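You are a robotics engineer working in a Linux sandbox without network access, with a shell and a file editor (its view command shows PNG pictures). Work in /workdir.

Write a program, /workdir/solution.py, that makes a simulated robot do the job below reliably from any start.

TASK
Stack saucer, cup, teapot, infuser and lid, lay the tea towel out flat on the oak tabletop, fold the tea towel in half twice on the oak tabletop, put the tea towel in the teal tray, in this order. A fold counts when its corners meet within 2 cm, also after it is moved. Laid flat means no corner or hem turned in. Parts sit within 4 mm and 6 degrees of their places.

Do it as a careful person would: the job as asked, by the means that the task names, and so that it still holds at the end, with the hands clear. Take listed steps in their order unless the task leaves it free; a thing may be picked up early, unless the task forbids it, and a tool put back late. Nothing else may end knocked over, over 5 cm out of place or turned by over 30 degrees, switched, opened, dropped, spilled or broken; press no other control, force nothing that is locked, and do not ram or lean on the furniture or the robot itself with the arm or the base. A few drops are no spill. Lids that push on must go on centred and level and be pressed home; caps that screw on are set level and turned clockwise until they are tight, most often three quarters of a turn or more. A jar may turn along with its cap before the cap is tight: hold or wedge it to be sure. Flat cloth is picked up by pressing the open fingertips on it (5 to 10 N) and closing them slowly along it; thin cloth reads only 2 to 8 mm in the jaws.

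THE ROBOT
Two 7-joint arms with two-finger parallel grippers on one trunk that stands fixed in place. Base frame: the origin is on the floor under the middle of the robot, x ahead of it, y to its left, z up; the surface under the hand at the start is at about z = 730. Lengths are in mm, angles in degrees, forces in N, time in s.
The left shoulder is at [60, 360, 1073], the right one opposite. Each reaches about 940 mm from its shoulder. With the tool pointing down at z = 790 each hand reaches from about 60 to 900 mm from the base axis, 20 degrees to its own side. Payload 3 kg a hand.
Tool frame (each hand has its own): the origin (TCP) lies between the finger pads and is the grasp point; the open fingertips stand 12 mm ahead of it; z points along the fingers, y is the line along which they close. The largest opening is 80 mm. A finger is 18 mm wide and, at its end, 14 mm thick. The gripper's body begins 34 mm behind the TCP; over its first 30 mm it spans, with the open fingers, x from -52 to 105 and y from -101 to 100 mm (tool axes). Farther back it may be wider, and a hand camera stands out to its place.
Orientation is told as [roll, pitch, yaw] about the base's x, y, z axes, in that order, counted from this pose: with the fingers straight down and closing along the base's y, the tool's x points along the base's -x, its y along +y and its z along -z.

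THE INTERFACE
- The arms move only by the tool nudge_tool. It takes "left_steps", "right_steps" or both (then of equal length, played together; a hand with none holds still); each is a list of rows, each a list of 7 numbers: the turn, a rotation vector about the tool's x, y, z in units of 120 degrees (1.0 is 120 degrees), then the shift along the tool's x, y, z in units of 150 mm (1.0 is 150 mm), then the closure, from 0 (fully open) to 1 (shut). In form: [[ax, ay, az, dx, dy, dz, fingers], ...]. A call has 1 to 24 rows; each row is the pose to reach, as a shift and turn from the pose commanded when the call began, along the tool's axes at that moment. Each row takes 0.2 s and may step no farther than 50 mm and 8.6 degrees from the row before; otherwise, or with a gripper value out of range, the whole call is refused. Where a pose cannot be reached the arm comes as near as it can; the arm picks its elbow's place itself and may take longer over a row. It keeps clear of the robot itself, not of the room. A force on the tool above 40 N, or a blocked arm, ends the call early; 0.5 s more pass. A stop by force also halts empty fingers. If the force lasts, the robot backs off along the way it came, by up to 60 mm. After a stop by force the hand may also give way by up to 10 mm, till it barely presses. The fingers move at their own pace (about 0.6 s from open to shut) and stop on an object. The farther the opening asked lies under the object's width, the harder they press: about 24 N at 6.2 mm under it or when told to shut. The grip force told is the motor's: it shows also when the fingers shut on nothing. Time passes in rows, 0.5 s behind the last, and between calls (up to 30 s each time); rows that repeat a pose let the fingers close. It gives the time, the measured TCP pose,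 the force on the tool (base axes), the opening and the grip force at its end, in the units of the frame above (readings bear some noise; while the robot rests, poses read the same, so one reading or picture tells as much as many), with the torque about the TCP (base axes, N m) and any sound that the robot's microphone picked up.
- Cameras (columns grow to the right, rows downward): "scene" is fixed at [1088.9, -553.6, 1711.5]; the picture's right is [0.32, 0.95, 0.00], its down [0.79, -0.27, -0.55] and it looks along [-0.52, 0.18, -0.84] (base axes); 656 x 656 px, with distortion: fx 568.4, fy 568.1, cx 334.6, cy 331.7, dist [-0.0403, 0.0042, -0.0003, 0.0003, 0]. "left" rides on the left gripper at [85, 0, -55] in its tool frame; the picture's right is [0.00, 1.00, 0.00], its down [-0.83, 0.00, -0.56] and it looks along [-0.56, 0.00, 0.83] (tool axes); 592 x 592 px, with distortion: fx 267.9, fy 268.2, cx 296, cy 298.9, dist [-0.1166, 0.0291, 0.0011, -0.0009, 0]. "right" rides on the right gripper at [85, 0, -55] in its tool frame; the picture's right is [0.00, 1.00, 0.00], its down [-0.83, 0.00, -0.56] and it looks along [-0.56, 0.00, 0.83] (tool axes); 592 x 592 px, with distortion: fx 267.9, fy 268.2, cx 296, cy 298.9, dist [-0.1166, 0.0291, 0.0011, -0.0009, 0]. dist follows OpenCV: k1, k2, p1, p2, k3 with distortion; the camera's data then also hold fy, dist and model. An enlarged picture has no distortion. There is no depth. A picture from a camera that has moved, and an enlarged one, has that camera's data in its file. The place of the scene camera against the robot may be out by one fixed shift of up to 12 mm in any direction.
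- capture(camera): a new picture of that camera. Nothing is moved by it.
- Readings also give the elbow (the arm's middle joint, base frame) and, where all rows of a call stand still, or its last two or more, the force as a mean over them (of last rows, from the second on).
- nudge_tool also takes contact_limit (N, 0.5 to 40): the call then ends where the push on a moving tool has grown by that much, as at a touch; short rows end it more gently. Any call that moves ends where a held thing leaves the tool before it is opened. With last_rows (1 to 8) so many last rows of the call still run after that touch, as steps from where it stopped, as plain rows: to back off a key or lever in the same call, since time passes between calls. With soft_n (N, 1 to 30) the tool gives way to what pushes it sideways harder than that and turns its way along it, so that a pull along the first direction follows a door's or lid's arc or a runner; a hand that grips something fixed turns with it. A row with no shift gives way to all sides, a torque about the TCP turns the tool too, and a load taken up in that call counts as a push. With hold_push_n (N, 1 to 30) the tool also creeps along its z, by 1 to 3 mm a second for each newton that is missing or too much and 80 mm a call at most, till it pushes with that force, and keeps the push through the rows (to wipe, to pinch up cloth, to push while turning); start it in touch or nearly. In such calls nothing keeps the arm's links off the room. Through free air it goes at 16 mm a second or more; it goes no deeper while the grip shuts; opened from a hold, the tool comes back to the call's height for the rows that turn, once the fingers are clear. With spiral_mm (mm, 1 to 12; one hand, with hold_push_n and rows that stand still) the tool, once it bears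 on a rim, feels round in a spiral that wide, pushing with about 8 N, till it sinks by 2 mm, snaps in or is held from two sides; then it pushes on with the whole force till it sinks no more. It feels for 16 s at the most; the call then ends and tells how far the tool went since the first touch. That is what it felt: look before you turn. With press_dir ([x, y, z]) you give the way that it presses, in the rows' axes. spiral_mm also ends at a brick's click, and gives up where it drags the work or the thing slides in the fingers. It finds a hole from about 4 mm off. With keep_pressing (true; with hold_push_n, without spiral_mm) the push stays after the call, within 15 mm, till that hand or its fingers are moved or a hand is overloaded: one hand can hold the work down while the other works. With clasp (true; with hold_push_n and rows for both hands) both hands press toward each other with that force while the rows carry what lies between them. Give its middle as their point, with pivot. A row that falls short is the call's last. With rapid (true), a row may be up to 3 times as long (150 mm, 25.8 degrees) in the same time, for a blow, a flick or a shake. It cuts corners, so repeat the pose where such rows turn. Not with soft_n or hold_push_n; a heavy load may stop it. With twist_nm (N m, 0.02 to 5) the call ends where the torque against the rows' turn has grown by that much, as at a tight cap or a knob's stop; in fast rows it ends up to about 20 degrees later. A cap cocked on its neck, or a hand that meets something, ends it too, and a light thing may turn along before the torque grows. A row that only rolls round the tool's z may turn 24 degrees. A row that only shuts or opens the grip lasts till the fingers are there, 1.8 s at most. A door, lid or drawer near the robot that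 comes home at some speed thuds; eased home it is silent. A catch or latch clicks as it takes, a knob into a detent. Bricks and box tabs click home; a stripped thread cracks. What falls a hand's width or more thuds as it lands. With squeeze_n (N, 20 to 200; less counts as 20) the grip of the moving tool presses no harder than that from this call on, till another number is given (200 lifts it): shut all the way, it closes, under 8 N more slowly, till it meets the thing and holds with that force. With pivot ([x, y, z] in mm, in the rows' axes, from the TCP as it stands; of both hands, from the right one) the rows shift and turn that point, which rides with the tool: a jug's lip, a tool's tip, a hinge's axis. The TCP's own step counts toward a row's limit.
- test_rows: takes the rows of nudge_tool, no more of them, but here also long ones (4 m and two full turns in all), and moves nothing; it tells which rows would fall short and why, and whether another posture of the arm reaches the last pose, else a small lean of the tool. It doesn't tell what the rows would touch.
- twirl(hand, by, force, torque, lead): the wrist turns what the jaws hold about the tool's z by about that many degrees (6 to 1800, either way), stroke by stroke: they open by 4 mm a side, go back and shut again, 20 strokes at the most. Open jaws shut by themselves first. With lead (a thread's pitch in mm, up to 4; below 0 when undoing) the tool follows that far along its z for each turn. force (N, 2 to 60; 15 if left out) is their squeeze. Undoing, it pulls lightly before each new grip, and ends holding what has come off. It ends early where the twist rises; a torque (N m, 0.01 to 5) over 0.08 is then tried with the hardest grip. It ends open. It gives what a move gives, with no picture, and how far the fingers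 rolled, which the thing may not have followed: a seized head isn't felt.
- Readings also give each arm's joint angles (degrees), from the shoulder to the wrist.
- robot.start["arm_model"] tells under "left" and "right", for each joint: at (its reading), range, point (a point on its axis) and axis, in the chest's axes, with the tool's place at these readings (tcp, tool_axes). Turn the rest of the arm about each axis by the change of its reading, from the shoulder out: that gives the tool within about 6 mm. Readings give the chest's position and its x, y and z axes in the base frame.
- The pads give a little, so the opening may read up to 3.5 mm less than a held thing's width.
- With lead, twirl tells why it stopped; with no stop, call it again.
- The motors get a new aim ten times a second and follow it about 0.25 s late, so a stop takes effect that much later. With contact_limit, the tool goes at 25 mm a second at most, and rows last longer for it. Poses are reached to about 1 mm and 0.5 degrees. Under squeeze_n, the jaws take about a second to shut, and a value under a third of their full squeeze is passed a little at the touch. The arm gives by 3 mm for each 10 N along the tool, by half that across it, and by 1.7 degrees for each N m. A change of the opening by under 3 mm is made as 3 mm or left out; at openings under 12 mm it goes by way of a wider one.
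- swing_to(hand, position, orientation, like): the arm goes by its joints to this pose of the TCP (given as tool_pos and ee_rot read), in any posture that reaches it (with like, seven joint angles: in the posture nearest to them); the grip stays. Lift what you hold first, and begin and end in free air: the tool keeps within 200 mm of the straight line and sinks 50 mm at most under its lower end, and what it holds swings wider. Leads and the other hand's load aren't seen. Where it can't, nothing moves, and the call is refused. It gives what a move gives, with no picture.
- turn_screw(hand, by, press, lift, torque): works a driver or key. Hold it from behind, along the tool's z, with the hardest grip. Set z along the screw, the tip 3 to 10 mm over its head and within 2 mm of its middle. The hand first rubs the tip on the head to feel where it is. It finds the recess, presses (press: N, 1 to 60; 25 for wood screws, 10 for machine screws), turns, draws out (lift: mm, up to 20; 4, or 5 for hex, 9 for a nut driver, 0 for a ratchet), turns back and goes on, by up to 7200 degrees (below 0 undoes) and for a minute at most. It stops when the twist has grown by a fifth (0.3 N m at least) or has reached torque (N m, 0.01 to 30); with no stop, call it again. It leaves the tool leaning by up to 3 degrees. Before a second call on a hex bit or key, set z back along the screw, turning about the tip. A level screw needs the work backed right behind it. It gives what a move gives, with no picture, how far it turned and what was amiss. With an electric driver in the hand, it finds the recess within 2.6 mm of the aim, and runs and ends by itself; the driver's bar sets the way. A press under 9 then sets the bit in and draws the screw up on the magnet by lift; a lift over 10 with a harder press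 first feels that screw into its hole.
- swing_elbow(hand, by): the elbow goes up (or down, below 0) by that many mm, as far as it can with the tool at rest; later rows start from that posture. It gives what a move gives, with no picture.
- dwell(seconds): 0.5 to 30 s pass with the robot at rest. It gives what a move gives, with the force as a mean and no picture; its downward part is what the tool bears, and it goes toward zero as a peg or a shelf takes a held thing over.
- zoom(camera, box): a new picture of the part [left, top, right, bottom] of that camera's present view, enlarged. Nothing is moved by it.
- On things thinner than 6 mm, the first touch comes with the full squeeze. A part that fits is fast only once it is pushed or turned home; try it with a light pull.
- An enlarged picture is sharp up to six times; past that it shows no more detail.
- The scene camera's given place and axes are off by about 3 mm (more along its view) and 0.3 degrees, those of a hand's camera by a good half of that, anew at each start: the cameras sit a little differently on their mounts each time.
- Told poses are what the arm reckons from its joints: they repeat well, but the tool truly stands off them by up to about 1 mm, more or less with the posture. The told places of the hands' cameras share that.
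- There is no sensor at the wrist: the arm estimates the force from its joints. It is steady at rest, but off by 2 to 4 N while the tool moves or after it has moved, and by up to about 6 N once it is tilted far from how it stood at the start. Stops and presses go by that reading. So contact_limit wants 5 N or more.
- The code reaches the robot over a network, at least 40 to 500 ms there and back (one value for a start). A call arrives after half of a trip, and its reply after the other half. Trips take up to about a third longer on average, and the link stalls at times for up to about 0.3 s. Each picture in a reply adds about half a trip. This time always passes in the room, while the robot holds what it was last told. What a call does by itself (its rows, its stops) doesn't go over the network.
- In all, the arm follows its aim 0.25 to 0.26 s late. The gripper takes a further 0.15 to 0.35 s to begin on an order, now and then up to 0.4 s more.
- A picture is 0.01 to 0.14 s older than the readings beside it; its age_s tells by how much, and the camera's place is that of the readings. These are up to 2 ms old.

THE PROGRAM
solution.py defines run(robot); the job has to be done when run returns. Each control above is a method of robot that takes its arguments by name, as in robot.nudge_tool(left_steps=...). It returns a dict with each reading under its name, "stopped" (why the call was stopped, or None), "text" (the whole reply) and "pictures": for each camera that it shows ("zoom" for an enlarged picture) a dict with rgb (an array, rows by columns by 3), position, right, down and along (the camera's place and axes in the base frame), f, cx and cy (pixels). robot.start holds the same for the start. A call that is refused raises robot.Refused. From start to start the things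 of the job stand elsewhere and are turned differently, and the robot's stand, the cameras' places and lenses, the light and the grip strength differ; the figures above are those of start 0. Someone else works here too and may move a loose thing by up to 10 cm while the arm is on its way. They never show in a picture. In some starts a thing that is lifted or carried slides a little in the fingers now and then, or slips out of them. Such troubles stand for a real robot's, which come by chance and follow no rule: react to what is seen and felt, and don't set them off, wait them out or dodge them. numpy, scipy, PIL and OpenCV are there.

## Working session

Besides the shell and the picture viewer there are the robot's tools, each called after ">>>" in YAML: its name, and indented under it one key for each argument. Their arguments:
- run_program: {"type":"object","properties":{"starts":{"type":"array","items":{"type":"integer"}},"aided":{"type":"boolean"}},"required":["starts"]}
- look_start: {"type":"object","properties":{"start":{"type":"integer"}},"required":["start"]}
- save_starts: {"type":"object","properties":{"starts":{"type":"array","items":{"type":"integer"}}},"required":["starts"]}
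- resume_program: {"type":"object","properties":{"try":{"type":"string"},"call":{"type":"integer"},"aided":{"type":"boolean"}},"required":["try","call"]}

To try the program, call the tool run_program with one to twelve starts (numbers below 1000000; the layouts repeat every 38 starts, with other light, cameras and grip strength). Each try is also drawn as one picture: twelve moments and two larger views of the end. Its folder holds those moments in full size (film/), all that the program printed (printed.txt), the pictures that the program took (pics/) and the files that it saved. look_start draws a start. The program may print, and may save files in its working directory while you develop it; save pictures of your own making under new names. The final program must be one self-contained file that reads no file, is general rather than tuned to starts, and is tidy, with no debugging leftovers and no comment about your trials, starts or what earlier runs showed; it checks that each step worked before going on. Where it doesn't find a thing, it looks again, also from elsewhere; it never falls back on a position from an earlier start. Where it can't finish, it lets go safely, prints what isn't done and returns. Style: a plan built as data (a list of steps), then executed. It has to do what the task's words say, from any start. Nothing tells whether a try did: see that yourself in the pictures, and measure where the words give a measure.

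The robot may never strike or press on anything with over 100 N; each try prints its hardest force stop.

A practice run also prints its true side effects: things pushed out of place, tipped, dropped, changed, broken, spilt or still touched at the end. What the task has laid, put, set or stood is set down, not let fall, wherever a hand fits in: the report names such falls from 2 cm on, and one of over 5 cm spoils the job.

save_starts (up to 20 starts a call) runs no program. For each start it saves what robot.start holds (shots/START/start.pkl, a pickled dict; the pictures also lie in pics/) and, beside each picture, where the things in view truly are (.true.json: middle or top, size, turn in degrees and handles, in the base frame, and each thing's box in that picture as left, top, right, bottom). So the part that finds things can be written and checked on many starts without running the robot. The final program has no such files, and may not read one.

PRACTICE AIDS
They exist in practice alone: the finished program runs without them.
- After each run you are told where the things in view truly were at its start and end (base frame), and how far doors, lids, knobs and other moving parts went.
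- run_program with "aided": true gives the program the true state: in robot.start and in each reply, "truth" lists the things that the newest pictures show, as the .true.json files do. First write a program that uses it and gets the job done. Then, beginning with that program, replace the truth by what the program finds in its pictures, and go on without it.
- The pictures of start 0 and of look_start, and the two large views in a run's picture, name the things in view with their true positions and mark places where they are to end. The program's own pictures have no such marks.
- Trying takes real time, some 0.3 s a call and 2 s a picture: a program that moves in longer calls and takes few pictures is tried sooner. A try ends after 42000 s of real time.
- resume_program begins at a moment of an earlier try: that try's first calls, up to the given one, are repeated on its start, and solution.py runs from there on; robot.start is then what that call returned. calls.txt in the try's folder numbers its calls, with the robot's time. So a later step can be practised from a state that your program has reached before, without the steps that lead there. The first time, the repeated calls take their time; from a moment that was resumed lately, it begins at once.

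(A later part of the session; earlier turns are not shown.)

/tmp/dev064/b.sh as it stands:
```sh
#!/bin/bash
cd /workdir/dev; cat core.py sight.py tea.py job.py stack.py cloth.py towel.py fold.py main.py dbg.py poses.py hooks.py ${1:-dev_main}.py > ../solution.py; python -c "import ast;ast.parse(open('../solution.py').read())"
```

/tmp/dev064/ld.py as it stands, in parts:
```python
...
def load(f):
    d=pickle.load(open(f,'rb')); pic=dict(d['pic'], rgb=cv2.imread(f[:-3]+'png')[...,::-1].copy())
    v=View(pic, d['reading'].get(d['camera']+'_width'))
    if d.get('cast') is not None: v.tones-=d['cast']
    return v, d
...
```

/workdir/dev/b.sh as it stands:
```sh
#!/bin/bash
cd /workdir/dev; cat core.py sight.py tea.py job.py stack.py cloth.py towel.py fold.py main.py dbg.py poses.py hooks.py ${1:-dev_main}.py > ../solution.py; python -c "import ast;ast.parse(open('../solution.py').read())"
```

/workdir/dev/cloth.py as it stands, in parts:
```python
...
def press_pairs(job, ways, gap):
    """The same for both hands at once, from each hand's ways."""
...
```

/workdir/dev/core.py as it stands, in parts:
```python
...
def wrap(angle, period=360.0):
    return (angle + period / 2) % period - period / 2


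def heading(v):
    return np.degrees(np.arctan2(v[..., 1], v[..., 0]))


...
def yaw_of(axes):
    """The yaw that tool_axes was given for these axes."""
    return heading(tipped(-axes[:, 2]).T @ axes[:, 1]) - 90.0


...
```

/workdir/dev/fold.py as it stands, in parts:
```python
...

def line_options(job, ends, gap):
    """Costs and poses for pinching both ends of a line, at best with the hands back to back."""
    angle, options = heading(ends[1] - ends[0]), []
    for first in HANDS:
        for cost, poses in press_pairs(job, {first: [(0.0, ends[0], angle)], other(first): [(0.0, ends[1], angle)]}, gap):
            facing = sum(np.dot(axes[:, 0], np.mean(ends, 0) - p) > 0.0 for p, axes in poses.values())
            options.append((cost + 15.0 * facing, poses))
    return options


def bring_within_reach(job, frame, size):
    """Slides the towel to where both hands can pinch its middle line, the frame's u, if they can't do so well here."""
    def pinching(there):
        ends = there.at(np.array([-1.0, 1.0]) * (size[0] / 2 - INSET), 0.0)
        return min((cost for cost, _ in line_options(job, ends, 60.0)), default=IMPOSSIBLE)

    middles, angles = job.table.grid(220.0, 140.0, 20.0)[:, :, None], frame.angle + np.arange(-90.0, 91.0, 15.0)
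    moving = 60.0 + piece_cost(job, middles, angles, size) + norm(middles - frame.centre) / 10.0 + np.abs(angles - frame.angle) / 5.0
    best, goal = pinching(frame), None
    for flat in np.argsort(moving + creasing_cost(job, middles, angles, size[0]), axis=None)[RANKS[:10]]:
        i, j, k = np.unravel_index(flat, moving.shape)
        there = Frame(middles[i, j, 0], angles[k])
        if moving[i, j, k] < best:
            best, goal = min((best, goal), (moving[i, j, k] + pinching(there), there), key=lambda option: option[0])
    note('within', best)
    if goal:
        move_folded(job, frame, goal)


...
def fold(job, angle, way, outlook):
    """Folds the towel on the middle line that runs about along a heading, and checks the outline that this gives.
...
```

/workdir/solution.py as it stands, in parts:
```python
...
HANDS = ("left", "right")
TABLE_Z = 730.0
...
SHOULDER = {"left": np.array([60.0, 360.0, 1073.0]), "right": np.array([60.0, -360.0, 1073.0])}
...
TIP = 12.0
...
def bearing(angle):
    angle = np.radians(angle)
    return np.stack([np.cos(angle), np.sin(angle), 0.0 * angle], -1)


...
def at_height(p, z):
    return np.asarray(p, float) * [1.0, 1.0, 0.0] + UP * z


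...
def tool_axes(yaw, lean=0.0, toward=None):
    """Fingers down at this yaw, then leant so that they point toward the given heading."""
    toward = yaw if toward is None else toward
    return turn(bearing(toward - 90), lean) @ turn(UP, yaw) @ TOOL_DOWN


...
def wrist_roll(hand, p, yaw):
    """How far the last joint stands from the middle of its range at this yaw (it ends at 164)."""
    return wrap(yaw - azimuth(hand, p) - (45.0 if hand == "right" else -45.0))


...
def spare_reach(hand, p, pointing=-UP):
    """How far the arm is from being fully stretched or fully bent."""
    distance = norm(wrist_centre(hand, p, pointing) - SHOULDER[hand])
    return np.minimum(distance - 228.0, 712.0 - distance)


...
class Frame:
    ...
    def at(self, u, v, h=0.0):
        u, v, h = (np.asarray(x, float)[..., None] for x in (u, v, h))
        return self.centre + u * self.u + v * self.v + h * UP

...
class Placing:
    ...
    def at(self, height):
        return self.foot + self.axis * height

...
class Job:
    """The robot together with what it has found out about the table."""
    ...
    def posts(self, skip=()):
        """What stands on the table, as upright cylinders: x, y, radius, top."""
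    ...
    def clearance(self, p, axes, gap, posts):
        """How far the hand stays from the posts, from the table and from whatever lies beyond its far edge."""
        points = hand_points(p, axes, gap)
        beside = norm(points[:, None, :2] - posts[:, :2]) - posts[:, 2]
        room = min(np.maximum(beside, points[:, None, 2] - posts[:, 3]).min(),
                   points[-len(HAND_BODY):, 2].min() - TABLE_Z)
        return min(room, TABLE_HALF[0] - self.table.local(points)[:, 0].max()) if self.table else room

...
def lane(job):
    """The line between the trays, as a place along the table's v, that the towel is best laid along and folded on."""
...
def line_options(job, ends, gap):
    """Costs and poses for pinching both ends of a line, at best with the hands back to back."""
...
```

```bash
cd /workdir; cat dev/hooks.py dev/dbg.py dev/e35.py dev/dev_main.py; cat /tmp/fl.sh /tmp/nt.sh /tmp/tl.sh
```

```text
WALL = time.time()
CAP = [55, 75]
CYCLE = [0]
LOOP = True
def begin(job): JOB.append(job); vary()
def go_on(job, step):
    note('STEP', step.what, job.rig.reading['time_s'], int(time.time() - WALL))
    return time.time() - WALL < CAP[step.action is not lay_flat] * 60
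def study(job): pass
def crash(failure):
    if not isinstance(failure, Failed):
        import traceback; log(traceback.format_exc())
def vary():
    global SCOOP, SCOOP_IN
    b = (START + CYCLE[0]) % 2
    SCOOP, SCOOP_IN = (replace(SCOOP, gap=46.0, narrow=18.0), 11.0) if b else (replace(SCOOP, gap=60.0, narrow=22.0), 18.0)
    note('VARIANT', 'AB'[b])
def again(job, index, tries):
    if index == len(PLAN) and LOOP and START >= 0:
        note('DONE', job.rig.reading['time_s']); CYCLE[0] += 1; vary(); tries[:] = [0] * len(PLAN)
        return 6
    return index


# ---- development only
import os, pickle, re, sys
START = int(re.search(r'start(\d+)', os.getcwd()).group(1)) if re.search(r'start(\d+)', os.getcwd()) else -1
LOG = open('log.txt', 'a', buffering=1) if START >= 0 else sys.stdout
TRUTH = {}
JOB = []
NCALL = [0]
def log(*a): print(*a, file=LOG)
def r1(v): return np.round(np.asarray(v, float), 1).tolist()
STD = ('time_s', 'left_', 'right_', 'chest', 'left joints', 'right joints')
_call = Rig.call
def _logged(self, control, **kw):
    t = time.time()
    if not TRUTH:
        for th in self.robot.start.get('truth') or []: TRUTH[th['name']] = th
    rep = _call(self, control, **kw); NCALL[0] += 1
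    for th in rep.get('truth') or []: TRUTH[th['name']] = th
    s = '#%d %s' % (NCALL[0], control)
    if control in ('nudge_tool', 'swing_to', 'dwell'):
        for h in HANDS:
            if h+'_steps' in kw or kw.get('hand') == h:
                s += ' %s[%d] %s %s F%s w%.1f/%.0f' % (h[0].upper(), len(kw.get(h+'_steps', [])), rep[h+'_tool_pos'], rep[h+'_ee_rot'], rep.get(h+'_mean force', rep[h+'_wrist_force']), rep[h+'_width'], rep[h+'_finger_force'])
        s += ' t=%s' % rep['time_s']
    else: s += ' %s' % kw.get('camera', '')
    if control == 'test_rows' and not any('would fall' in k for k in rep): return rep
    if control in ('capture', 'zoom'):
        pic = list(rep['pictures'].values())[0]
        os.makedirs('shots', exist_ok=True)
        cv2.imwrite('shots/%03d.png' % NCALL[0], np.asarray(pic['rgb'])[..., ::-1])
        pickle.dump(dict(pic={k: v for k, v in pic.items() if k != 'rgb'}, truth=dict(TRUTH), camera=kw['camera'], control=control,
                         cast=self.cast.get(kw['camera']), reading={k: v for k, v in self.reading.items() if k not in ('pictures', 'text', 'truth', 'arm_model')}), open('shots/%03d.pkl' % NCALL[0], 'wb'))
    extra = [l for l in rep.get('text', '').split('\n') if l and not l.startswith(STD)] if control not in ('capture', 'zoom') else []
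    log(s, 'real=%.0f' % (time.time()-t), ('STOP ' + str(rep['stopped'])) if rep.get('stopped') else '', *[e for e in extra if e != rep.get('stopped')])
    return rep
Rig.call = _logged
def truth(rig, name):
    if not TRUTH:
        for th in rig.robot.start.get('truth') or []: TRUTH[th['name']] = th
    return TRUTH[name]
def corners(rig, say=True):
    t = truth(rig, 'tea towel'); C = np.array(t['own_corners'])
    if say: log('   towel', C.astype(int).tolist(), t['lies_open'], t['top_z'], 'sides', [int(norm(C[i]-C[(i+1) % 4])) for i in range(4)])
    return C

NAMES = dict(saucer='blue-rimmed saucer', cup='wide teacup', teapot='little teapot', infuser='tea infuser', lid='teapot lid')
def fmt(a):
    if isinstance(a, Part):
        t = TRUTH.get(NAMES[a.name])
        if not t: return a.name
        c = np.array(t['centre'], float)-(14*bearing(t['yaw']) if a is CUP else 0)
        return '%s[true %s y%d t%d]' % (a.name, r1(c), t['yaw'], t['tilt'])
    if isinstance(a, Placing): return 'foot%s tilt%s h%.0f' % (r1(a.foot), r1(np.degrees(a.axis[:2])), a.handle)
    if isinstance(a, Frame): return 'frame%s %.1f' % (r1(a.centre[:2]), a.angle)
    if isinstance(a, View): return ''
    if isinstance(a, Outline): return 'outline(%.0f%% sure %.2f)' % (a.area/TOWEL.prod()*100, a.sure.mean())
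    if isinstance(a, str) and a == 'towel':
        t = TRUTH.get('tea towel')
        if not t or not JOB or not JOB[0].table: return a
        return 'TRUE%s %s' % (str([np.round(JOB[0].table.local(c)).astype(int).tolist() for c in t['own_corners']]).replace(' ', ''), t['lies_open'])
    if isinstance(a, str) and a == 'low' and 'tea towel' in TRUTH:
        C = np.array(TRUTH['tea towel']['own_corners']); i = np.argsort(C[:, 2]); return 'LOW%d%s next+%d' % (i[0], str(C[i[0]].astype(int).tolist()).replace(' ', ''), C[i[1], 2] - C[i[0], 2])
    if isinstance(a, str) and a == 'held' and 'tea towel' in TRUTH:
        C = np.array(TRUTH['tea towel']['own_corners']); rig = JOB[0].rig
        return ' '.join('%s:c%d@%d' % (h[0], np.argmin(norm(C - rig.pose(h)[0])), norm(C - rig.pose(h)[0]).min()) for h in HANDS) + ' sides' + str([int(norm(C[i] - C[(i + 1) % 4])) for i in range(4)]).replace(' ', '')
    if isinstance(a, (float, np.floating)): return '%.2f' % a
    if isinstance(a, np.ndarray): return str(r1(a))
    if isinstance(a, (tuple, list)): return '(' + ' '.join(fmt(x) for x in a) + ')'
    return str(a)
def note(*a): log('   >', *[fmt(x) for x in a])

# ---- kinematics only: the real arms with a pretend towel
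import inspect as insp
RNG = np.random.default_rng(START); FAKE = {'state': 'heap'}
def frames(): return {f.function: f.frame.f_locals for f in insp.stack(0)}
def polygon():
    F, J = frames(), JOB[0]; TB = J.table
    def rect(fr, a, b): return fr.at(np.array([-a, a, a, -a]) / 2, np.array([-b, -b, b, b]) / 2)
    if 'take_next_corner' in F:
        f = F['take_next_corner']; tip = at_height(f['place'], 730) + np.r_[RNG.normal(0, 15, 2), 0]; p = at_height(f['held'], 730)
        return np.array([tip, p, tip + np.cross(UP, unit(p - tip)) * np.sign(np.cross(p - tip, TB.u)[2]) * 150])
    if 'draw_onto_table' in F: return rect(Frame(TB.at(-120, lane(J)), TB.angle), 340, 270)
    if 'lies_flat' in F:
        v = lane(J)
        if RNG.random() < 0.25: return TB.at([-271, 65, 125, 125, -271], v + np.array([-136, -136, -76, 136, 136]))
        return rect(Frame(TB.at(-75, v + RNG.normal(0, 8)), TB.angle + RNG.normal(0, 2)), 397, 273)
    if 'fold_across' in F or 'bring_within_reach' in F: return rect(Frame(J.towel, J.crease), 199, 275)
    if 'fold_again' in F or 'board_tray' in F: return rect(Frame(J.towel, J.crease), 140, 198)
    if 'put_away' in F: return rect(tray_frame(J), 198, 140)
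    return TB.at([-70, -105, -20, 80, -10], [30, -75, -40, 100, 70])
def pooled(views, images, points):
    poly = polygon()[:, :2].astype(np.float32); o = points[0, 0, :2]; A = np.linalg.inv(np.array([points[0, 1, :2] - o, points[1, 0, :2] - o]).T)
    m = np.zeros(points.shape[:2], np.uint8); cv2.fillPoly(m, [np.round((poly - o) @ A.T * 16).astype(np.int32)], 1, shift=4)
    return m.astype(np.float32), np.ones(m.shape)
def lowest_point(views, guess):
    F = frames(); top = JOB[0].rig.aim[F['take_lowest_corner']['holder']][0]
    L = 380 if F['take_short_edge']['count'] == 0 and RNG.random() < 0.6 else 450
    return top + np.r_[RNG.normal(0, 25, 2), -L], True
def scene_width(job, frame): return 270.0 if RNG.random() > 0.25 else 200.0
def stretch(job, longest):
    rig = job.rig; span = rig.aim["left"][0] - rig.aim["right"][0]; outward = unit(span) * ((460. if longest > 400 else 250.) - norm(span)) / 2
    rig.play([poses_of({hand: (rig.aim[hand][0] + outward * side, yaw_of(rig.aim[hand][1])) for hand, side in zip(HANDS, (1, -1))})], step=20.0)
    return norm(rig.pose("left")[0] - rig.pose("right")[0])
def see_tray(job): job.look(job.tray.centre, 400.0)
def miss(*a): pass
def press(job, poses, gap, force, narrow=None):
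    job.outline = None; job.go(above(poses, gap))
    job.rig.play([{hand: (p + UP * 2, None, narrow or gap) for hand, (p, _) in poses.items()}], step=20.)
    for hand, (p, _) in poses.items():
        if norm((p - SHOULDER[hand])[:2]) < 430: note('CLOSE', hand, norm((p - SHOULDER[hand])[:2]))
def slide_move(self, hand, *poses, **o):
    o.pop('hold_push_n', 0); o.pop('press_dir', 0); return self.play([{hand: pose} for pose in poses], **o)
_run = run
def run(robot):
    global PLAN, CAP
    view = View(robot.start['pictures']['left'], 80.)
    def prepare(job):
        setup(job); rig = job.rig
        c = np.array(truth(rig, 'tea towel')['centre'], float)
        poses = reachable(job, press_poses(job, 'right', [(0., c, y) for y in (0., 60., 120.)], 70.), 70.); p, axes = poses['right']
        job.go(above(poses, 70.)); rig.move('right', (p + UP * 8,), (None, None, 0.), (), step=15.)
        q = job.table.at(215., -150., 60.); rig.move('right', (p + UP * 260,), *rig.route('right', (p + UP * 260, axes), (q + UP * 200, leant_for_reach('right', q, yaw_of(axes)))), (q,), persist=4)
        release(job, ['right'], OPEN); note('moved', 'towel')
        Rig.capture = lambda self, camera: view; Job.capture = lambda self, camera: view; Rig.move = slide_move
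        _w = Rig.width; Rig.width = lambda self, hand: max(_w(self, hand), 3.5)
    PLAN = [Step('prepare', prepare, 1)] + [Step('nothing', lambda job: None, 1)] * 5 + PLAN[6:]; CAP = [11, 11]
    _run(robot)

_run = run
def run(robot):
    try: _run(robot)
    except Exception:
        import traceback; log(traceback.format_exc())
#!/bin/bash
# fl.sh RUNNO : failures and finishes per start
for d in /workdir/runs/$1_start*; do echo "== ${d##*start}"; awk '/^#/{n=substr($1,2)+0} /FAILED|> DONE|Traceback|Error|CLOSE|passed its limit/{print n, $0}' $d/log.txt | sed -E 's/   > (FAILED )?//; s/lay the tea towel out flat/FLAT/; s/fold the tea towel in half/FOLD/; s/put the tea towel in the teal tray/TRAY/; s/#[0-9]+ nudge_tool (.).*limit at ([0-9]+) N.*/SPIKE \1 \2/; s/the towel/tw/; s/\.[0-9]+$//' | cut -c1-80 | paste -sd'|' ; done
#!/bin/bash
# nt.sh RUN from to : notes only, with call numbers
awk -v a=$2 -v b=$3 '/^#/{n=substr($1,2)+0} n>=a && n<=b && /^   >/{print n $0}' /workdir/runs/$1/log.txt | grep -v -E "> (convey|look|gathered|TRUE|STEP|MISS (hang|brush|down)|level|sight|measure)" | sed -E 's/   > / /; s/, /,/g; s/lay the tea towel out flat//; s/\.[0-9]+([],) ])/\1/g' | cut -c1-${4:-200}
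#!/bin/bash
# tl.sh RUN from to  : compact log lines between call numbers
awk -v a=$2 -v b=$3 '/^#/{n=substr($1,2)+0} n>=a && n<=b' /workdir/runs/$1/log.txt | sed -E 's/ real=[0-9]+//; s/stopped in row/row/; s/the force on the tool changed by as much as was asked.*/touch/; s/\(the readings are.*//; s/nudge_tool //; s/, /,/g; s/   > />/' | cut -c1-${4:-230}
```

```bash
cd /workdir; ls runs | grep ^067; /tmp/fl.sh 067 | cut -c1-900; /tmp/nt.sh 067_start4 0 400 220 | tail -40
```

```text
067_start0
067_start32
067_start4
067_start43
067_start8
== 0
90 CLOSE right 359|143 FOLD again row 1 steps farther than a row can; nothing moved 215|143 Traceback (most recent call last):|157 FLAT no hand gets to where it could look from 219|169 FLAT no hand gets to where it could look from 219|181 FLAT no hand gets to where it could look from 219|193 FLAT no hand gets to where it could look from 219|205 FLAT no hand gets to where it could look from 219|217 FLAT no hand gets to where it could look from 219|229 FLAT no hand gets to where it could look from 219|241 FLAT no hand gets to where it could look from 219|253 FLAT no hand gets to where it could look from 219|265 FLAT no hand gets to where it could look from 219|277 FLAT no hand gets to where it could look from 219|289 FLAT no hand gets to where it could look from 219|301 FLAT no hand gets to where it could look from 219|313 FLAT no hand gets to where it could look from 219|325 FLAT no hand 
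== 32
53 CLOSE right 413|84 CLOSE right 409|101 CLOSE right 373|124 FOLD again row 1 steps farther than a row can; nothing moved 250|124 Traceback (most recent call last):|210 FLAT no way was found to spread tw 414|237 CLOSE right 429|240 FLAT no way was found to spread tw 473|325 CLOSE right 403|342 CLOSE right 373|378 CLOSE right 429|387 CLOSE right 364|400 DONE 778
== 4
67 FOLD the hands do not get to tw 126|72 CLOSE right 350|97 FOLD the hands do not get to tw 189|128 CLOSE right 428|159 FOLD the hands do not get to tw 310|163 CLOSE right 370|173 FLAT tw did not open on the table 344|216 CLOSE right 429|241 FOLD the hands do not get to tw 469|305 FOLD the hands do not get to tw 592|309 CLOSE right 361
== 43
72 FOLD the hands do not get to tw 143|76 CLOSE right 374|101 FOLD the hands do not get to tw 202|171 FOLD the hands do not get to tw 338|176 CLOSE right 348|186 FLAT tw did not open on the table 374|255 FOLD the hands do not get to tw 507|325 FLAT a corner or hem of tw is turned in 641|329 CLOSE right 364|354 FOLD the hands do not get to tw 699
== 8
80 FLAT a corner or hem of tw is turned in 149|84 CLOSE right 337|111 FLAT a corner or hem of tw is turned in 209|174 FLAT no way was found to spread tw 303|177 SPIKE R 78|177 FLAT no place was found to hang tw 308|254 FLAT no way was found to spread tw 402|267 SPIKE R 148|267 FLAT no place was found to hang tw 409|331 FLAT row 1 steps farther than a row can; nothing moved 502|331 Traceback (most recent call last):|360 FLAT no way was found to hang tw by its diagonal 531|433 FLAT no way was found to spread tw 632|451 FLAT the way of the left hand was barred 640|467 FLAT the way of the left hand was barred 643|483 FLAT the way of the left hand was barred 645|499 FLAT the way of the left hand was barred 648|515 FLAT the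 way of the left hand was barred 650|531 FLAT the way of the left hand was barred 653|547 FLAT the way of the left hand was barred 656
225 share 270 TRUE[[152,-162,1],[179,-174,1],[199,-178,40],[308,-145,-7]] 0.17
232 laid outline(87% sure 1) TRUE[[152,-162,1],[179,-174,1],[199,-178,40],[308,-145,-7]] 0.17
232 draw 0 [30,-28,0] [103,-28,0]
232 reach 0 0 ((r [30,-28] 0 0))
241 flat [-75,-20,0] 0 [399,274] [2,2,2,2] 1 [2,2,2,1] TRUE[[152,-162,1],[179,-174,1],[199,-178,40],[308,-145,-7]] 0.17
241 ends ([-74,-136,0] [-76,96,0]) TRUE[[152,-162,1],[179,-174,1],[199,-178,40],[308,-145,-7]] 0.17
241 FAILED fold the tea towel in half the hands do not get to the towel 469.40
241 reach 0 1 ((r [93,-144] -270 0))
247 pinch 0 ((3 28)) TRUE[[152,-162,1],[179,-174,1],[199,-178,40],[308,-145,-7]] 0.17
247 station right 0 26 [-120,220,390]
255 lowest [515,-204,1126] LOW3[919,-545,723] next+8 True length 451.30
258 air 0 3 l:c0@600 r:c2@953 sides[29,44,123,157] 
259 crown cost (9 4442) (left) 0.00
259 choose hang the towel by its  9 9 ((l [-278,77,62] -75) (r [-161,-357,62] 105))
262 crown l:c0@452 r:c2@287 sides[29,44,123,157] left 1.0
269 tips [-94,2,0] (([-275,78] 43) ([-106,0] 95) ([-44,134] 54)) TRUE[[152,-162,1],[179,-174,1],[199,-178,40],[308,-145,-7]] 0.17
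269 reach 0 47 ((r [-103,33] -204 10))
275 pinch 0 ((3 28)) TRUE[[152,-162,1],[179,-174,1],[199,-178,40],[308,-145,-7]] 0.17
276 choose spread the towel 32 21 ((l [-342,89,40] 179) (r [-342,-145,40] 79))
280 edge l:c2@490 r:c2@408 sides[29,44,123,157] left 0 (-90 169)
282 share 200 TRUE[[152,-162,1],[179,-174,1],[199,-178,40],[308,-145,-7]] 0.17
284 choose spread the towel 71 17 ((l [-330,89,40] 119) (r [-330,-145,40] 79))
287 edge l:c2@487 r:c2@404 sides[29,44,123,157] left -150 (-150 169)
289 share 270 TRUE[[152,-162,1],[179,-174,1],[199,-178,40],[308,-145,-7]] 0.17
296 laid outline(87% sure 1) TRUE[[152,-162,1],[179,-174,1],[199,-178,40],[308,-145,-7]] 0.17
296 draw 0 [30,-28,0] [103,-28,0]
296 reach 0 0 ((r [30,-28] 0 0))
305 flat [-75,-33,0] -1 [399,274] [2,1,1,2] 0 [2,1,1,1] TRUE[[152,-162,1],[179,-174,1],[199,-178,40],[308,-145,-7]] 0.17
305 ends ([-78,-149,0] [-71,83,0]) TRUE[[152,-162,1],[179,-174,1],[199,-178,40],[308,-145,-7]] 0.17
305 FAILED fold the tea towel in half the hands do not get to the towel 592.10
305 reach 0 53 ((l [-240,96] -71 0) (r [-245,-153] 88 10))
309 CLOSE right 361.66
312 pinch 0 ((3 28) (3 29)) TRUE[[152,-162,1],[179,-174,1],[199,-178,40],[308,-145,-7]] 0.17
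313 choose spread the towel 39 22 ((l [-330,89,40] -70) (r [-330,-145,40] 89))
316 edge l:c2@489 r:c2@405 sides[29,44,123,157] None 0 (19 179)
318 share 270 TRUE[[152,-162,1],[179,-174,1],[199,-178,40],[308,-145,-7]] 0.17
325 laid outline(87% sure 1) TRUE[[152,-162,1],[179,-174,1],[199,-178,40],[308,-145,-7]] 0.17
325 draw 0 [30,-28,0] [103,-28,0]
325 reach 0 1 ((r [30,-28] 0 0))
334 flat [-74,-29,0] 4 [397,275] [1,2,1,2] 1 [1,1,1,2] TRUE[[152,-162,1],[179,-174,1],[199,-178,40],[308,-145,-7]] 0.17
```

```bash
cd /workdir; cat dev/poses.py dev/mock.py | cut -c1-220
```

```text
POSES = {0: ([561.0, -400.0], 0.0, [493.0, -701.0], -2.0), 1: ([711.0, -50.0], 0.0, [643.0, -353.0], -1.0), 2: ([644.0, 78.0], 45.0, [783.0, -198.0], 47.0), 3: ([611.0, -50.0], 0.0, [537.0, -345.0], -3.0), 4: ([611.0, -4

def setup(job):
    c, a, b, ba = POSES[START % 38]; job.table = tb = Frame((*c, 0), a)
    job.tray = Frame((*b, 0), ba) if b else Frame(tb.at(-80, -300), a)
    job.tea_tray = Frame(tb.at(-71, 278), tb.angle); z = 4.
    for p in PARTS: job.placings[p] = Placing(tb.at(-176, 230, z), UP, tb.angle); z += p.seat
    job.placings[SAUCER] = Placing(tb.at(-176, 230, 4.), UP); job.towel = tb.at(-80, -20)
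    job.placings[Part('other', 110., 72., 0, (), ())] = Placing(tb.at(0, 290, 4.), UP)
def true_outline(job):
    C = np.array(truth(job.rig, 'tea towel')['own_corners'], float); o = Outline.__new__(Outline)
    if np.cross(C[1] - C[0], C[2] - C[1])[2] < 0: C = C[::-1]
    o.rim = np.vstack([np.linspace(C[i], C[(i + 1) % 4], int(norm(C[i] - C[(i + 1) % 4]) / 2), endpoint=False) for i in range(4)]); o.middle = C.mean(0)
    return o
def miss(job, what, angle=None):
    C = np.array(truth(job.rig, 'tea towel')['own_corners'], float)
    if START >= 0 and 'scene' in job.rig.robot.start['pictures'] and 'Mock' not in str(type(job.rig.robot)):
        x, y = np.clip(View(job.rig.robot.start['pictures']['scene']).project(np.array(truth(job.rig, 'tea towel')['centre'], float)), 85, 570)
        job.rig.call('zoom', camera='scene', box=[int(x - 80), int(y - 80), int(x + 80), int(y + 80)])
    if angle is None: angle = job.table.angle if job.crease is None else job.crease
    L = Frame(C.mean(0), angle).local(C); f = lambda v: str(np.round(v).astype(int).tolist()).replace(' ', '')
    D = [norm(C[i] - C[j]) for i, j in ((0, 3), (1, 2), (0, 1), (3, 2), (0, 2), (1, 3))]
    log('   > MISS', what, f(L), 'f1', f(D[:2]), 'max', int(max(D)), 'top', int(truth(job.rig, 'tea towel').get('top_z', 0) - 730), 'w', [job.rig.width(h) for h in HANDS if job.holds(h)], 't', job.rig.reading['time_s'])
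# smoke test of solution.py on a kinematics-free mock robot: python dev/mock.py START [-v]
import sys, pickle, json, inspect as insp, numpy as np, cv2, time
from scipy.spatial.transform import Rotation
G={'__name__':'sol'}; exec(compile(open('/workdir/solution.py').read(),'solution.py','exec'),G)
globals().update({k:G[k] for k in ('Frame','TOOL_DOWN','CAMERA_AT','CAMERA_AXES','UP','Placing','PARTS','bearing','norm','unit','at_height')})
N=int(sys.argv[1]); S=pickle.load(open('/workdir/shots/%d/start.pkl'%N,'rb')); T={}
for c in ('scene','left','right'):
    d=json.load(open('/workdir/shots/%d/pics/000_%s.true.json'%(N,c)))
    for t in (d if isinstance(d,list) else d['things']): T[t['name']]=t
t=T['oak tabletop']; TB=Frame(np.array(t.get('top',t.get('centre')),float),t['yaw']+90)
def rect(u,v,a,b): return TB.at(u+np.array([-a,a,a,-a])/2,v+np.array([-b,-b,b,b])/2)
class Mock:
    class Refused(Exception): pass
    def __init__(s):
        s.start=dict(S,truth=list(T.values())); s.r={k:v for k,v in S.items() if k not in('pictures','truth')}; s.t=0; s.state='heap'; s.rounds=0; s.calls=0
        s.pose={h:(np.array(S[h+'_tool_pos'],float),Rotation.from_euler('xyz',S[h+'_ee_rot'],degrees=True).as_matrix()@TOOL_DOWN) for h in('left','right')}
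    def reply(s,stopped=None,**k):
        for h,(p,a) in s.pose.items(): s.r[h+'_tool_pos']=p.round(2).tolist(); s.r[h+'_ee_rot']=Rotation.from_matrix(a@TOOL_DOWN).as_euler('xyz',degrees=True).round(2).tolist()
        s.r['time_s']=round(s.t,1); s.calls+=1; return dict(s.r,stopped=stopped,text='',**k)
    def frames(s): return {f.function:f.frame.f_locals for f in insp.stack(0)}
    def nudge_tool(s,**k):
        F=s.frames(); stopped=None
        for h in('left','right'):
            rows=k.get(h+'_steps')
            if not rows: continue
            R=np.array(rows); assert 1<=len(R)<=24 and R.shape[1]==7 and np.isfinite(R).all()
            assert norm(np.diff(np.vstack([np.zeros(3),R[:,3:6]*150]),axis=0)).max()<=(150.01 if k.get('rapid') else 50.01)
            q=Rotation.from_rotvec(np.vstack([np.zeros(3),R[:,:3]*120]),degrees=True); d=(q[:-1].inv()*q[1:]).as_rotvec(degrees=True)
            assert np.all((norm(d)<(25.8 if k.get('rapid') else 8.61))|((norm(d[:,:2])<1e-3)&(norm(d)<24))),d
            p,a=s.pose[h]; r=R[-1].copy()
            if 'stretch' in F: stopped='touch'; r[3:6]*=max(0,1-(30 if F['stretch']['longest']>400 else 60)/2/norm(r[3:6]*150))
            if 'lower' in F and 'contact_limit' in k: stopped='touch'; r[3:6]*=1-F['lower']['beyond']/norm(r[3:6]*150)
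            p,a=p+a@r[3:6]*150,a@q[-1].as_matrix()
            if 'hold_push_n' in k: p=at_height(p,744.)
            s.pose[h]=(p,a); w=80*(1-r[6]); part=next((f['part'] for f in F.values() if isinstance(f.get('part'),G['Part'])),None)
            s.r[h+'_width']=w if w>1 else part.jaws[1] if part and part.jaws else 2.0
            if 1<w<2.5: s.r[h+'_width']=4.3
            s.r[h+'_elbow']=G['posed_balls'](h,p,a)[8].tolist(); s.r[h+'_finger_force']=0.
            if 'lay_fold' in F: s.lay=(F['lay_fold'].get('lay'),0)
        s.t+=0.2*len(R)+0.8
        if 'release' in F and F['release']['hands']: s.dropped=s.pose[F['release']['hands'][0]][0]
        if 'spread' in F and 'stretch' in F: s.rounds+=1
        for name in('spread','draw_onto_table','fold_across','fold_again','put_away'):
            if name in F and 'release' in F and 'move_folded' not in F: s.state=name
        return s.reply(stopped)
    def test_rows(s,**k):
        assert all(len(v)<=24 for v in k.values()); return {'text':''}
    def swing_to(s,**k): return s.reply()
    def swing_elbow(s,**k): return s.reply()
    def dwell(s,**k): return s.reply()
    def towel(s):
        F=s.frames()
        if 'take_next_corner' in F:
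            f=F['take_next_corner']; tip=at_height(f['place'],730); p=at_height(f['held'],730); w=np.cross(UP,unit(p-tip))*np.sign(np.cross(p-tip,TB.u)[2])*150
            return np.array([tip,p,tip+w])
        J=G['JOB'][0]
        if 'spread' in F: return rect(-120,G['lane'](J),330,270)
        if 'gathered_width' in F: return F['gathered_width']['frame'].at(np.array([-99,99,99,-99]),np.array([-120,-120,120,120]))
        def fr(a,b): return Frame(J.towel,J.crease).at(np.array([-a,a,a,-a])/2,np.array([-b,-b,b,b])/2)
        if s.state=='draw_onto_table' and s.rounds==1: return np.array([TB.at(-276,-160),TB.at(60,-160),TB.at(116,-100),TB.at(116,110),TB.at(-276,110)])
        if s.state=='fold_across' or (s.state=='fold_again' and 'bring_within_reach' in F): return fr(199,275)
        if s.state=='fold_again': return fr(140,198)
        if s.state=='put_away': return G['tray_frame'](J).at(np.array([-99,99,99,-99]),np.array([-70,-70,70,70]))
        if s.state=='heap': return TB.at([-70,-105,-20,80,-10],[30,-75,-40,100,70])
        return rect(-120,G['lane'](J),340,270) if s.state=='spread' else rect(-80,G['lane'](J),397,273)
    def capture(s,camera,name=None):
        pic=dict(S['pictures'][camera])
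        if camera!='scene':
            p,a=s.pose[camera]; ax=CAMERA_AXES@a.T; pic.update(position=p+a@CAMERA_AT,right=ax[0],down=ax[1],along=ax[2])
        n=pic['rgb'].shape[0]; px=np.stack(np.meshgrid(np.arange(n),np.arange(n)),-1).reshape(-1,1,2).astype(np.float32)
        xy=cv2.undistortPoints(px,np.array([[pic['f'],0,pic['cx']],[0,pic['fy'],pic['cy']],[0,0,1]]),np.array(pic['dist'],float))[:,0]
        ray=np.c_[xy,np.ones(len(xy))]@np.array([pic['right'],pic['down'],pic['along']]); o=np.array(pic['position'])
        rgb=np.full((n*n,3),90,np.uint8)
        for poly,h,col in((rect(0,0,572,840),0,(185,144,98)),(rect(-71,278,350,240),14,(150,95,62)),(rect(-80,-300,250,182),35,(50,125,125)),(s.towel(),2,(190,200,70))):
            P=o+ray*((730+h-o[2])/np.minimum(ray[:,2:],-1e-3)); m=np.zeros((1500,1500),np.uint8)
            cv2.fillPoly(m,[((poly[:,:2]+[200,900])*16).astype(np.int32)],1,shift=4); ij=np.clip(np.round(P[:,:2]+[200,900]),0,1499).astype(int)
            rgb[m[ij[:,1],ij[:,0]]>0]=col
        F=s.frames()
        if 'take_lowest_corner' in F:
            top=s.pose[F['take_lowest_corner']['holder']][0]; L=400 if F['take_short_edge']['count']==0 else 450; tip=top+[40,-30,-L]
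            V=G['View'](dict(pic,rgb=np.zeros((n,n,3),np.uint8))); m=np.full((n,n,3),90,np.uint8)
            for poly in ([tip,tip+[60,60,80],tip+[0,0,200],tip+[-60,-60,80]],): cv2.fillPoly(m,[V.project(np.array(poly)).astype(np.int32)],(190,200,70))
            rgb=m
        pic['rgb']=rgb.reshape(n,n,3); return s.reply(pictures={name or camera:pic})
    def zoom(s,camera,box): return s.capture(camera,'zoom')
AT=[(-176,230),(-41,230),(47,307),(-106,353),(-193,353)]
G['search_parts']=lambda views,parts,table,taken=():{p:Placing(TB.at(*AT[PARTS.index(p)],4.),UP) for p in parts}
G['handle_heading']=lambda v,p,pl: pl.handle or TB.angle+90
G['fit_part']=lambda v,p,g,search=6.:(Placing(g.foot.copy(),g.axis,g.handle),0.7)
G['mark_match']=lambda *a,**k:0.9
G['study']=lambda job:None; G['START']=N; G['LOOP']=False; G['LIMIT']=900
if 'log' in G:
    cv2.imwrite=lambda *a:None; G['os'].makedirs=lambda *a,**k:None; G['open']=lambda *a:open('/dev/null','wb')
    G['log']=lambda *a: print(*[(str(x)[-700:] if 'Traceback' in str(x) else str(x))[:1500 if 'Traceback' in str(x) else 200] for x in a]) if '-v' in sys.argv or any(k in ' '.join(map(str,a)) for k in('FAILED','Traceback
m=Mock(); t=time.time(); G['run'](m); print(N,'state',m.state,'sim s',round(m.t),'calls',m.calls,'cpu %.0f'%(time.time()-t))
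```

```bash
cd /workdir; bash dev/b.sh; cat > /tmp/off.py <<'E'
import sys, pickle, numpy as np
G={'__name__':'sol'}; exec(compile(open('/workdir/solution.py').read(),'solution.py','exec'),G); globals().update({k:v for k,v in G.items() if not k.startswith('__')})
class R:
    class Refused(Exception): pass
    start=pickle.load(open('/workdir/shots/4/start.pkl','rb'))
def mk(n):
    G['START']=n; job=Job(R()); G['setup'](job); G['JOB'][:]=[job]
    for h in HANDS:
        a=50. if h=='left' else -50.; job.rig.aim[h]=(at_height(SHOULDER[h]+bearing(a)*350,1090.),tool_axes(a))
    return job
E
cat > /tmp/o1.py <<'E'
exec(open('/tmp/off.py').read())
job=mk(4); print(lane(job)); posts=job.posts()
for v in (85.,):
  for u in (-75.,):
    pt=job.table.at(u,v)
    for yaw in (-90,90):
      for lean in (0,10,20,30,-10,-20,-30):
        axes=tool_axes(yaw,lean); p=at_height(pt,TABLE_Z+2-TIP*axes[2,2]+9*abs(axes[2,0]))
        print(yaw,lean,'spare %.0f roll %.0f room %.0f'%(spare_reach('left',p,axes[:,2]),wrist_roll('left',p,yaw),job.clearance(p,axes,50,posts)))
for n in (4,0,32):
  job=mk(n); print(n,'lane',lane(job))
  for v in (-50,-35,-20,0,15):
    print(v,[int(min((c for c,_ in line_options(job,[job.table.at(u,v-114),job.table.at(u,v+114)],50.)),default=9999)) for u in (-88,-75,-60,-40,-20,0,30)])
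E
python /tmp/o1.py
```

```text
-28.0
-90 0 spare -36 roll 10 room 3
-90 10 spare -11 roll 10 room -1
-90 20 spare 10 roll 10 room -16
-90 30 spare 26 roll 10 room -21
-90 -10 spare -64 roll 10 room 10
-90 -20 spare -96 roll 10 room 19
-90 -30 spare -128 roll 10 room 20
90 0 spare -36 roll -170 room 34
90 10 spare -64 roll -170 room 31
90 20 spare -96 roll -170 room 12
90 30 spare -128 roll -170 room -6
90 -10 spare -11 roll -170 room 26
90 -20 spare 10 roll -170 room 17
90 -30 spare 26 roll -170 room 15
4 lane -28.0
-50 [9999, 9999, 9999, 9999, 9999, 9999, 9999]
-35 [9999, 9999, 9999, 9999, 9999, 9999, 9999]
-20 [9999, 9999, 9999, 9999, 9999, 9999, 9999]
0 [9999, 9999, 9999, 9999, 9999, 9999, 9999]
15 [9999, 9999, 9999, 9999, 9999, 9999, 9999]
0 lane -48.0
-50 [52, 76, 9999, 9999, 9999, 9999, 9999]
-35 [73, 80, 9999, 9999, 9999, 9999, 9999]
-20 [9999, 9999, 9999, 9999, 9999, 9999, 9999]
0 [9999, 9999, 9999, 9999, 9999, 9999, 9999]
15 [9999, 9999, 9999, 9999, 9999, 9999, 9999]
32 lane -48.0
-50 [37, 34, 36, 44, 50, 59, 82]
-35 [48, 61, 88, 106, 9999, 9999, 9999]
-20 [88, 136, 9999, 9999, 9999, 9999, 9999]
0 [114, 115, 117, 123, 9999, 9999, 9999]
15 [120, 119, 9999, 9999, 9999, 9999, 9999]
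```

```bash
cd /workdir; python - <<'E'
import re
s=open('dev/fold.py').read()
old=s[s.index('def line_options'):s.index('def bring_within_reach')]
new='''def line_options(job, ends, gap):
    """Costs and poses for pinching both ends of a line, at best square to it and with the hands back to back."""
    angle, options = heading(ends[1] - ends[0]), []
    ways = [[(0.2 * skew ** 2, end, angle + skew) for skew in (0.0, -9.0, 9.0, -18.0, 18.0)] for end in ends]
    for order in (ways, ways[::-1]):
        for cost, poses in press_pairs(job, dict(zip(HANDS, order)), gap):
            facing = sum(np.dot(axes[:, 0], np.mean(ends, 0) - p) > 0.0 for p, axes in poses.values())
            options.append((cost + 15.0 * facing, poses))
    return options


'''
open('dev/fold.py','w').write(s.replace(old,new))
E
bash dev/b.sh; cat > /tmp/o1.py <<'E'
exec(open('/tmp/off.py').read())
import time
for n in (4,0,32,1,26):
  job=mk(n); print(n,'lane',lane(job))
  for v in (-50,-35,-20,0):
    out=[]
    for u in (-88,-75,-60,-40):
        t=time.time(); o=line_options(job,[job.table.at(u,v-114),job.table.at(u,v+114)],50.)
        if o:
            c,poses=min(o,key=lambda x:x[0]); out.append('%d %s'%(c,[(int(wrap(yaw_of(a)-job.table.angle)),int(np.degrees(np.arccos(-a[2,2]*.99999)))) for p,a in poses.values()]))
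        else: out.append('-')
    print(v,out,'%.1f'%(time.time()-t))
E
python /tmp/o1.py
```

```text
4 lane -28.0
-50 ['115 [(99, 30), (90, 0)]', '161 [(108, 20), (90, 0)]', '181 [(108, 30), (90, 0)]', '-'] 0.1
-35 ['102 [(-81, 20), (90, 10)]', '150 [(108, 20), (90, 0)]', '160 [(108, 20), (90, 0)]', '184 [(108, 30), (90, 0)]'] 0.1
-20 ['149 [(108, 20), (90, 10)]', '153 [(108, 20), (90, 10)]', '157 [(108, 20), (90, 10)]', '176 [(108, 20), (90, 10)]'] 0.1
0 ['-', '-', '-', '-'] 0.1
0 lane -48.0
-50 ['52 [(-90, 10), (90, 10)]', '75 [(-81, 10), (90, 10)]', '105 [(99, 20), (90, 0)]', '114 [(99, 30), (90, 0)]'] 0.1
-35 ['67 [(-81, 10), (90, 10)]', '80 [(-90, 10), (90, 10)]', '101 [(99, 20), (90, 0)]', '140 [(108, 20), (90, 0)]'] 0.1
-20 ['76 [(-81, 0), (90, 0)]', '91 [(99, 10), (90, 0)]', '98 [(99, 10), (90, 0)]', '142 [(108, 10), (90, 0)]'] 0.1
0 ['99 [(99, 0), (90, 10)]', '98 [(99, 0), (90, 0)]', '179 [(108, 0), (90, 0)]', '170 [(108, 10), (90, 0)]'] 0.2
32 lane -48.0
-50 ['37 [(-90, 0), (90, 10)]', '34 [(-90, 0), (90, 10)]', '36 [(-90, 0), (90, 10)]', '44 [(-90, 0), (90, 10)]'] 0.2
-35 ['48 [(-90, 0), (90, 10)]', '60 [(-81, 0), (90, 10)]', '77 [(-81, 0), (90, 10)]', '90 [(99, 0), (90, 10)]'] 0.2
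-20 ['71 [(-81, 0), (90, 10)]', '95 [(99, 0), (90, 10)]', '93 [(99, 0), (90, 10)]', '90 [(99, 0), (90, 10)]'] 0.2
0 ['108 [(99, 0), (90, 10)]', '104 [(99, 0), (90, 10)]', '99 [(99, 0), (90, 10)]', '123 [(-90, 20), (-90, 10)]'] 0.2
1 lane -52.0
-50 ['15 [(-90, 0), (90, 0)]', '16 [(-90, 0), (90, 0)]', '22 [(-90, 0), (90, 0)]', '31 [(-90, 0), (90, 0)]'] 0.2
-35 ['25 [(-90, 0), (90, 0)]', '41 [(-90, 10), (90, 0)]', '55 [(-90, 10), (90, 0)]', '65 [(-90, 20), (90, 0)]'] 0.2
-20 ['50 [(-81, 0), (90, 0)]', '71 [(81, 0), (90, 0)]', '70 [(81, 0), (90, 0)]', '69 [(81, 0), (90, 0)]'] 0.2
0 ['78 [(81, 0), (90, 0)]', '77 [(81, 0), (90, 0)]', '71 [(81, 0), (90, 0)]', '71 [(81, 0), (90, 0)]'] 0.2
26 lane -48.0
-50 ['36 [(-90, 0), (90, 10)]', '33 [(-90, 0), (90, 10)]', '35 [(-90, 0), (90, 10)]', '39 [(-90, 0), (90, 10)]'] 0.2
-35 ['42 [(-90, 0), (90, 10)]', '54 [(-81, 0), (90, 10)]', '65 [(-90, 20), (90, 10)]', '68 [(-90, 20), (90, 10)]'] 0.2
-20 ['65 [(-81, 0), (90, 10)]', '96 [(-81, 10), (90, 10)]', '97 [(-90, 20), (90, 0)]', '85 [(-90, 20), (90, 0)]'] 0.2
0 ['92 [(-90, 30), (90, 10)]', '87 [(-90, 30), (90, 10)]', '84 [(-90, 30), (90, 10)]', '82 [(-90, 30), (90, 10)]'] 0.2
```

```bash
cd /workdir; sed -i 's/(0.2 \* skew \*\* 2, end/(0.3 * skew ** 2, end/' dev/fold.py; /tmp/tl.sh 067_start8 152 177 330 | cut -c1-330 | grep -v "^>TRUE" | head -60
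```

```text
#152 test_rows   left hand would fall short: row 7 (row 7: the arm would meet the other arm; short by 8.0 mm and 0.0 degrees; another posture of the arm reaches the last pose)
>choose hang the towel by its  16.01 15.00 ((l [-218.0,37.0,62.0] -44) (r [-101.0,-397.0,62.0] 135))
#153 test_rows   left hand would fall short: row 7 (row 7: the arm would meet the other arm; short by 8.0 mm and 0.0 degrees; another posture of the arm reaches the last pose)
>choose hang the towel by its  17.70 15.00 ((l [-238.0,37.0,62.0] -104) (r [-121.0,-397.0,62.0] 135))
#154 test_rows   left hand would fall short: row 7 (row 7: the arm would meet the other arm; short by 38.0 mm and 0.0 degrees; another posture of the arm reaches the last pose)
>choose hang the towel by its  18.98 15.00 ((l [-258.0,37.0,62.0] -104) (r [-141.0,-397.0,62.0] 75))
#155 test_rows   left hand would fall short: row 7 (row 7: the arm would meet the other arm; short by 26.0 mm and 0.0 degrees; another posture of the arm reaches the last pose) right hand would fall short: row 7 (row 7: the arm would meet the other arm; short by 11.0 mm and 0.0 degrees; another posture of the arm reaches the las
>choose hang the towel by its  22.62 15.00 ((l [-258.0,57.0,62.0] -74) (r [-141.0,-377.0,62.0] 45))
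#156 test_rows   left hand would fall short: row 7 (row 7: the arm would meet the other arm; short by 56.0 mm and 0.0 degrees; another posture of the arm reaches the last pose)
>choose hang the towel by its  27.73 15.00 ((l [-238.0,37.0,62.0] -14) (r [-121.0,-397.0,62.0] 45))
#157 test_rows   left hand would fall short: row 7 (row 7: the arm would meet the other arm; short by 38.0 mm and 0.0 degrees; another posture of the arm reaches the last pose)
>choose hang the towel by its  35.09 15.00 ((l [-198.0,37.0,62.0] -14) (r [-81.0,-397.0,62.0] 134))
#159 L[14] [620.1,-344.2,1004.4] [-26.4,-30.9,-7.6] F[-1.4,1.8,-0.5] w0.0/21 R[14] [710.2,-685.8,1003.9] [0.0,-0.1,134.9] F[-1.1,-0.5,0.7] w0.0/19 t=280.8 
>convey TRUE[[160,-117,3],[157,-191,1],[212,-194,34],[291,-128,-54]] 0.17
#160 L[3] [605.8,-292.3,1005.2] [-14.3,-19.3,-12.5] F[-0.7,0.4,0.4] w0.0/20 R[3] [723.6,-736.5,1004.2] [0.0,0.0,134.9] F[-1.2,0.2,1.0] w0.0/19 t=282.2 
>crown l:c0@371 r:c2@283 sides[74,64,135,143] left 1.0
#161 L[15] [362.8,-361.8,791.7] [-0.2,0.1,-14.8] F[0.4,-0.3,1.4] w0.0/20 R[15] [478.9,-797.2,791.0] [0.0,0.1,134.8] F[-0.7,0.4,0.6] w0.0/19 t=286.4 
>convey TRUE[[160,-117,3],[157,-191,1],[212,-194,34],[291,-128,-54]] 0.17
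#163 L[4] [363.1,-361.8,791.5] [-3.4,-26.2,-14.2] F[-1.1,1.6,1.1] w0.0/20 t=288.5 
#164 R[1] [478.8,-797.3,791.1] [0.1,0.0,134.8] F[0.86,-0.27,1.68] w49.9/0 t=289.9 
#165 R[4] [479.1,-797.3,878.6] [0.1,0.0,134.9] F[-1.7,-1.3,-1.7] w49.9/0 t=291.3 
#167 R[13] [494.2,-394.0,991.8] [-0.2,17.0,139.9] F[-1.3,-0.1,1.1] w80.0/0 t=294.7 
>tips [-14.6,-37.7,0.0] (([-196.0,37.0] 42) ([-14.0,-15.0] 94) ([25.0,127.0] 55)) TRUE[[160,-117,3],[157,-191,1],[212,-194,34],[291,-128,-54]] 0.17
>reach 0 24.00 ((r [-16.9,16.6] -195.99 10.00))
#169 R[9] [543.4,-382.5,804.5] [-0.2,-10.0,164.0] F[-1.1,-0.3,-1.3] w42.0/0 t=297.3 
#170 R[3] [544.1,-382.9,747.3] [-0.1,-10.1,164.1] F[-0.3,1.5,1.1] w13.9/0 t=298.5 
>gathered TRUE[[160,-117,3],[157,-191,1],[212,-194,34],[291,-128,-54]] 0.17
#171 R[2] [543.9,-382.9,754.2] [-0.1,-10.0,164.0] F[-0.8,-1.2,-4.4] w13.9/0 t=299.5 
#172 R[1] [543.9,-382.9,754.0] [-0.1,-10.0,164.0] F[-0.85,-1.21,-4.43] w13.9/0 t=300.3 
#173 R[4] [543.9,-382.9,754.0] [-0.1,-10.0,164.0] F[-0.85,-1.23,-4.43] w0.0/21 t=302.1 
>pinch 0.00 ((3.50 20.70)) TRUE[[160,-117,3],[157,-191,1],[212,-194,34],[291,-128,-54]] 0.17
#174 swing_elbow   left hand out of reach,approached as far as the arm can: row 1
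>choose spread the towel 31.18 22.23 ((l [-318.0,69.0,40.0] -158) (r [-318.0,-165.0,40.0] 80))
>choose spread the towel 37.05 22.08 ((l [-306.0,69.0,40.0] -158) (r [-306.0,-165.0,40.0] 80))
>choose spread the towel 38.56 38.35 ((l [-318.0,69.0,40.0] -158) (r [-318.0,-165.0,40.0] 110))
>choose spread the towel 38.84 24.43 ((l [-330.0,57.0,40.0] -158) (r [-330.0,-177.0,40.0] 50))
>choose spread the towel 41.71 29.47 ((l [-306.0,57.0,40.0] -158) (r [-306.0,-177.0,40.0] 80))
>choose spread the towel 44.76 29.34 ((l [-294.0,69.0,40.0] -158) (r [-294.0,-165.0,40.0] 80))
>choose spread the towel 50.62 38.63 ((l [-330.0,69.0,40.0] -158) (r [-330.0,-165.0,40.0] 110))
>choose spread the towel 55.74 22.56 ((l [-330.0,57.0,40.0] -158) (r [-330.0,-177.0,40.0] 80))
>choose spread the towel 63.70 35.80 ((l [-342.0,57.0,40.0] -158) (r [-342.0,-177.0,40.0] 20))
>choose spread the towel 72.30 24.39 ((l [-294.0,69.0,40.0] -68) (r [-294.0,-165.0,40.0] 80))
>choose spread the towel 79.65 24.33 ((l [-282.0,81.0,40.0] -68) (r [-282.0,-153.0,40.0] 110))
>choose spread the towel 94.70 20.88 ((l [-342.0,69.0,40.0] 171) (r [-342.0,-165.0,40.0] 20))
>choose spread the towel 112.98 23.98 ((l [-294.0,81.0,40.0] -158) (r [-294.0,-153.0,40.0] 110))
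>choose spread the towel 144.39 20.23 ((l [-306.0,69.0,40.0] -8) (r [-306.0,-165.0,40.0] 110))
>FAILED lay the tea towel out flat no way was found to spread the towel 303.70
>STEP lay the tea towel out flat 303.70 243
#175 swing_elbow   left hand out of reach,approached as far as the arm can: row 1
>choose hand the towel over 40.45 42.00 ((l [-182.0,177.0,630.0] -78) (r [-97.0,-57.0,630.0] 100))
>choose hand the towel over 40.49 42.00 ((l [-182.0,217.0,630.0] -78) (r [-97.0,-17.0,630.0] 100))
>choose hand the towel over 40.58 42.00 ((l [-142.0,177.0,630.0] -78) (r [-57.0,-57.0,630.0] 100))
>choose hand the towel over 40.59 42.00 ((l [-222.0,217.0,630.0] -78) (r [-137.0,-17.0,630.0] 100))
>choose hand the towel over 40.87 42.00 ((l [-222.0,177.0,630.0] -78) (r [-137.0,-57.0,630.0] 100))
>choose hand the towel over 40.95 42.00 ((l [-102.0,217.0,630.0] -78) (r [-17.0,-17.0,630.0] 100))
>choose hand the towel over 41.02 42.00 ((l [-100.0,225.0,630.0] -98) (r [-100.0,-25.0,630.0] 80))
>choose hand the towel over 41.27 42.00 ((l [-100.0,185.0,630.0] -98) (r [-100.0,-65.0,630.0] 80))
>choose hand the towel over 41.68 42.00 ((l [-137.0,177.0,630.0] -118) (r [-222.0,-57.0,630.0] 60))
>choose hand the towel over 42.17 42.00 ((l [-137.0,137.0,630.0] -118) (r [-222.0,-97.0,630.0] 60))
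>choose hand the towel over 42.74 42.00 ((l [-182.0,217.0,630.0] -78) (r [-97.0,-17.0,630.0] 70))
```

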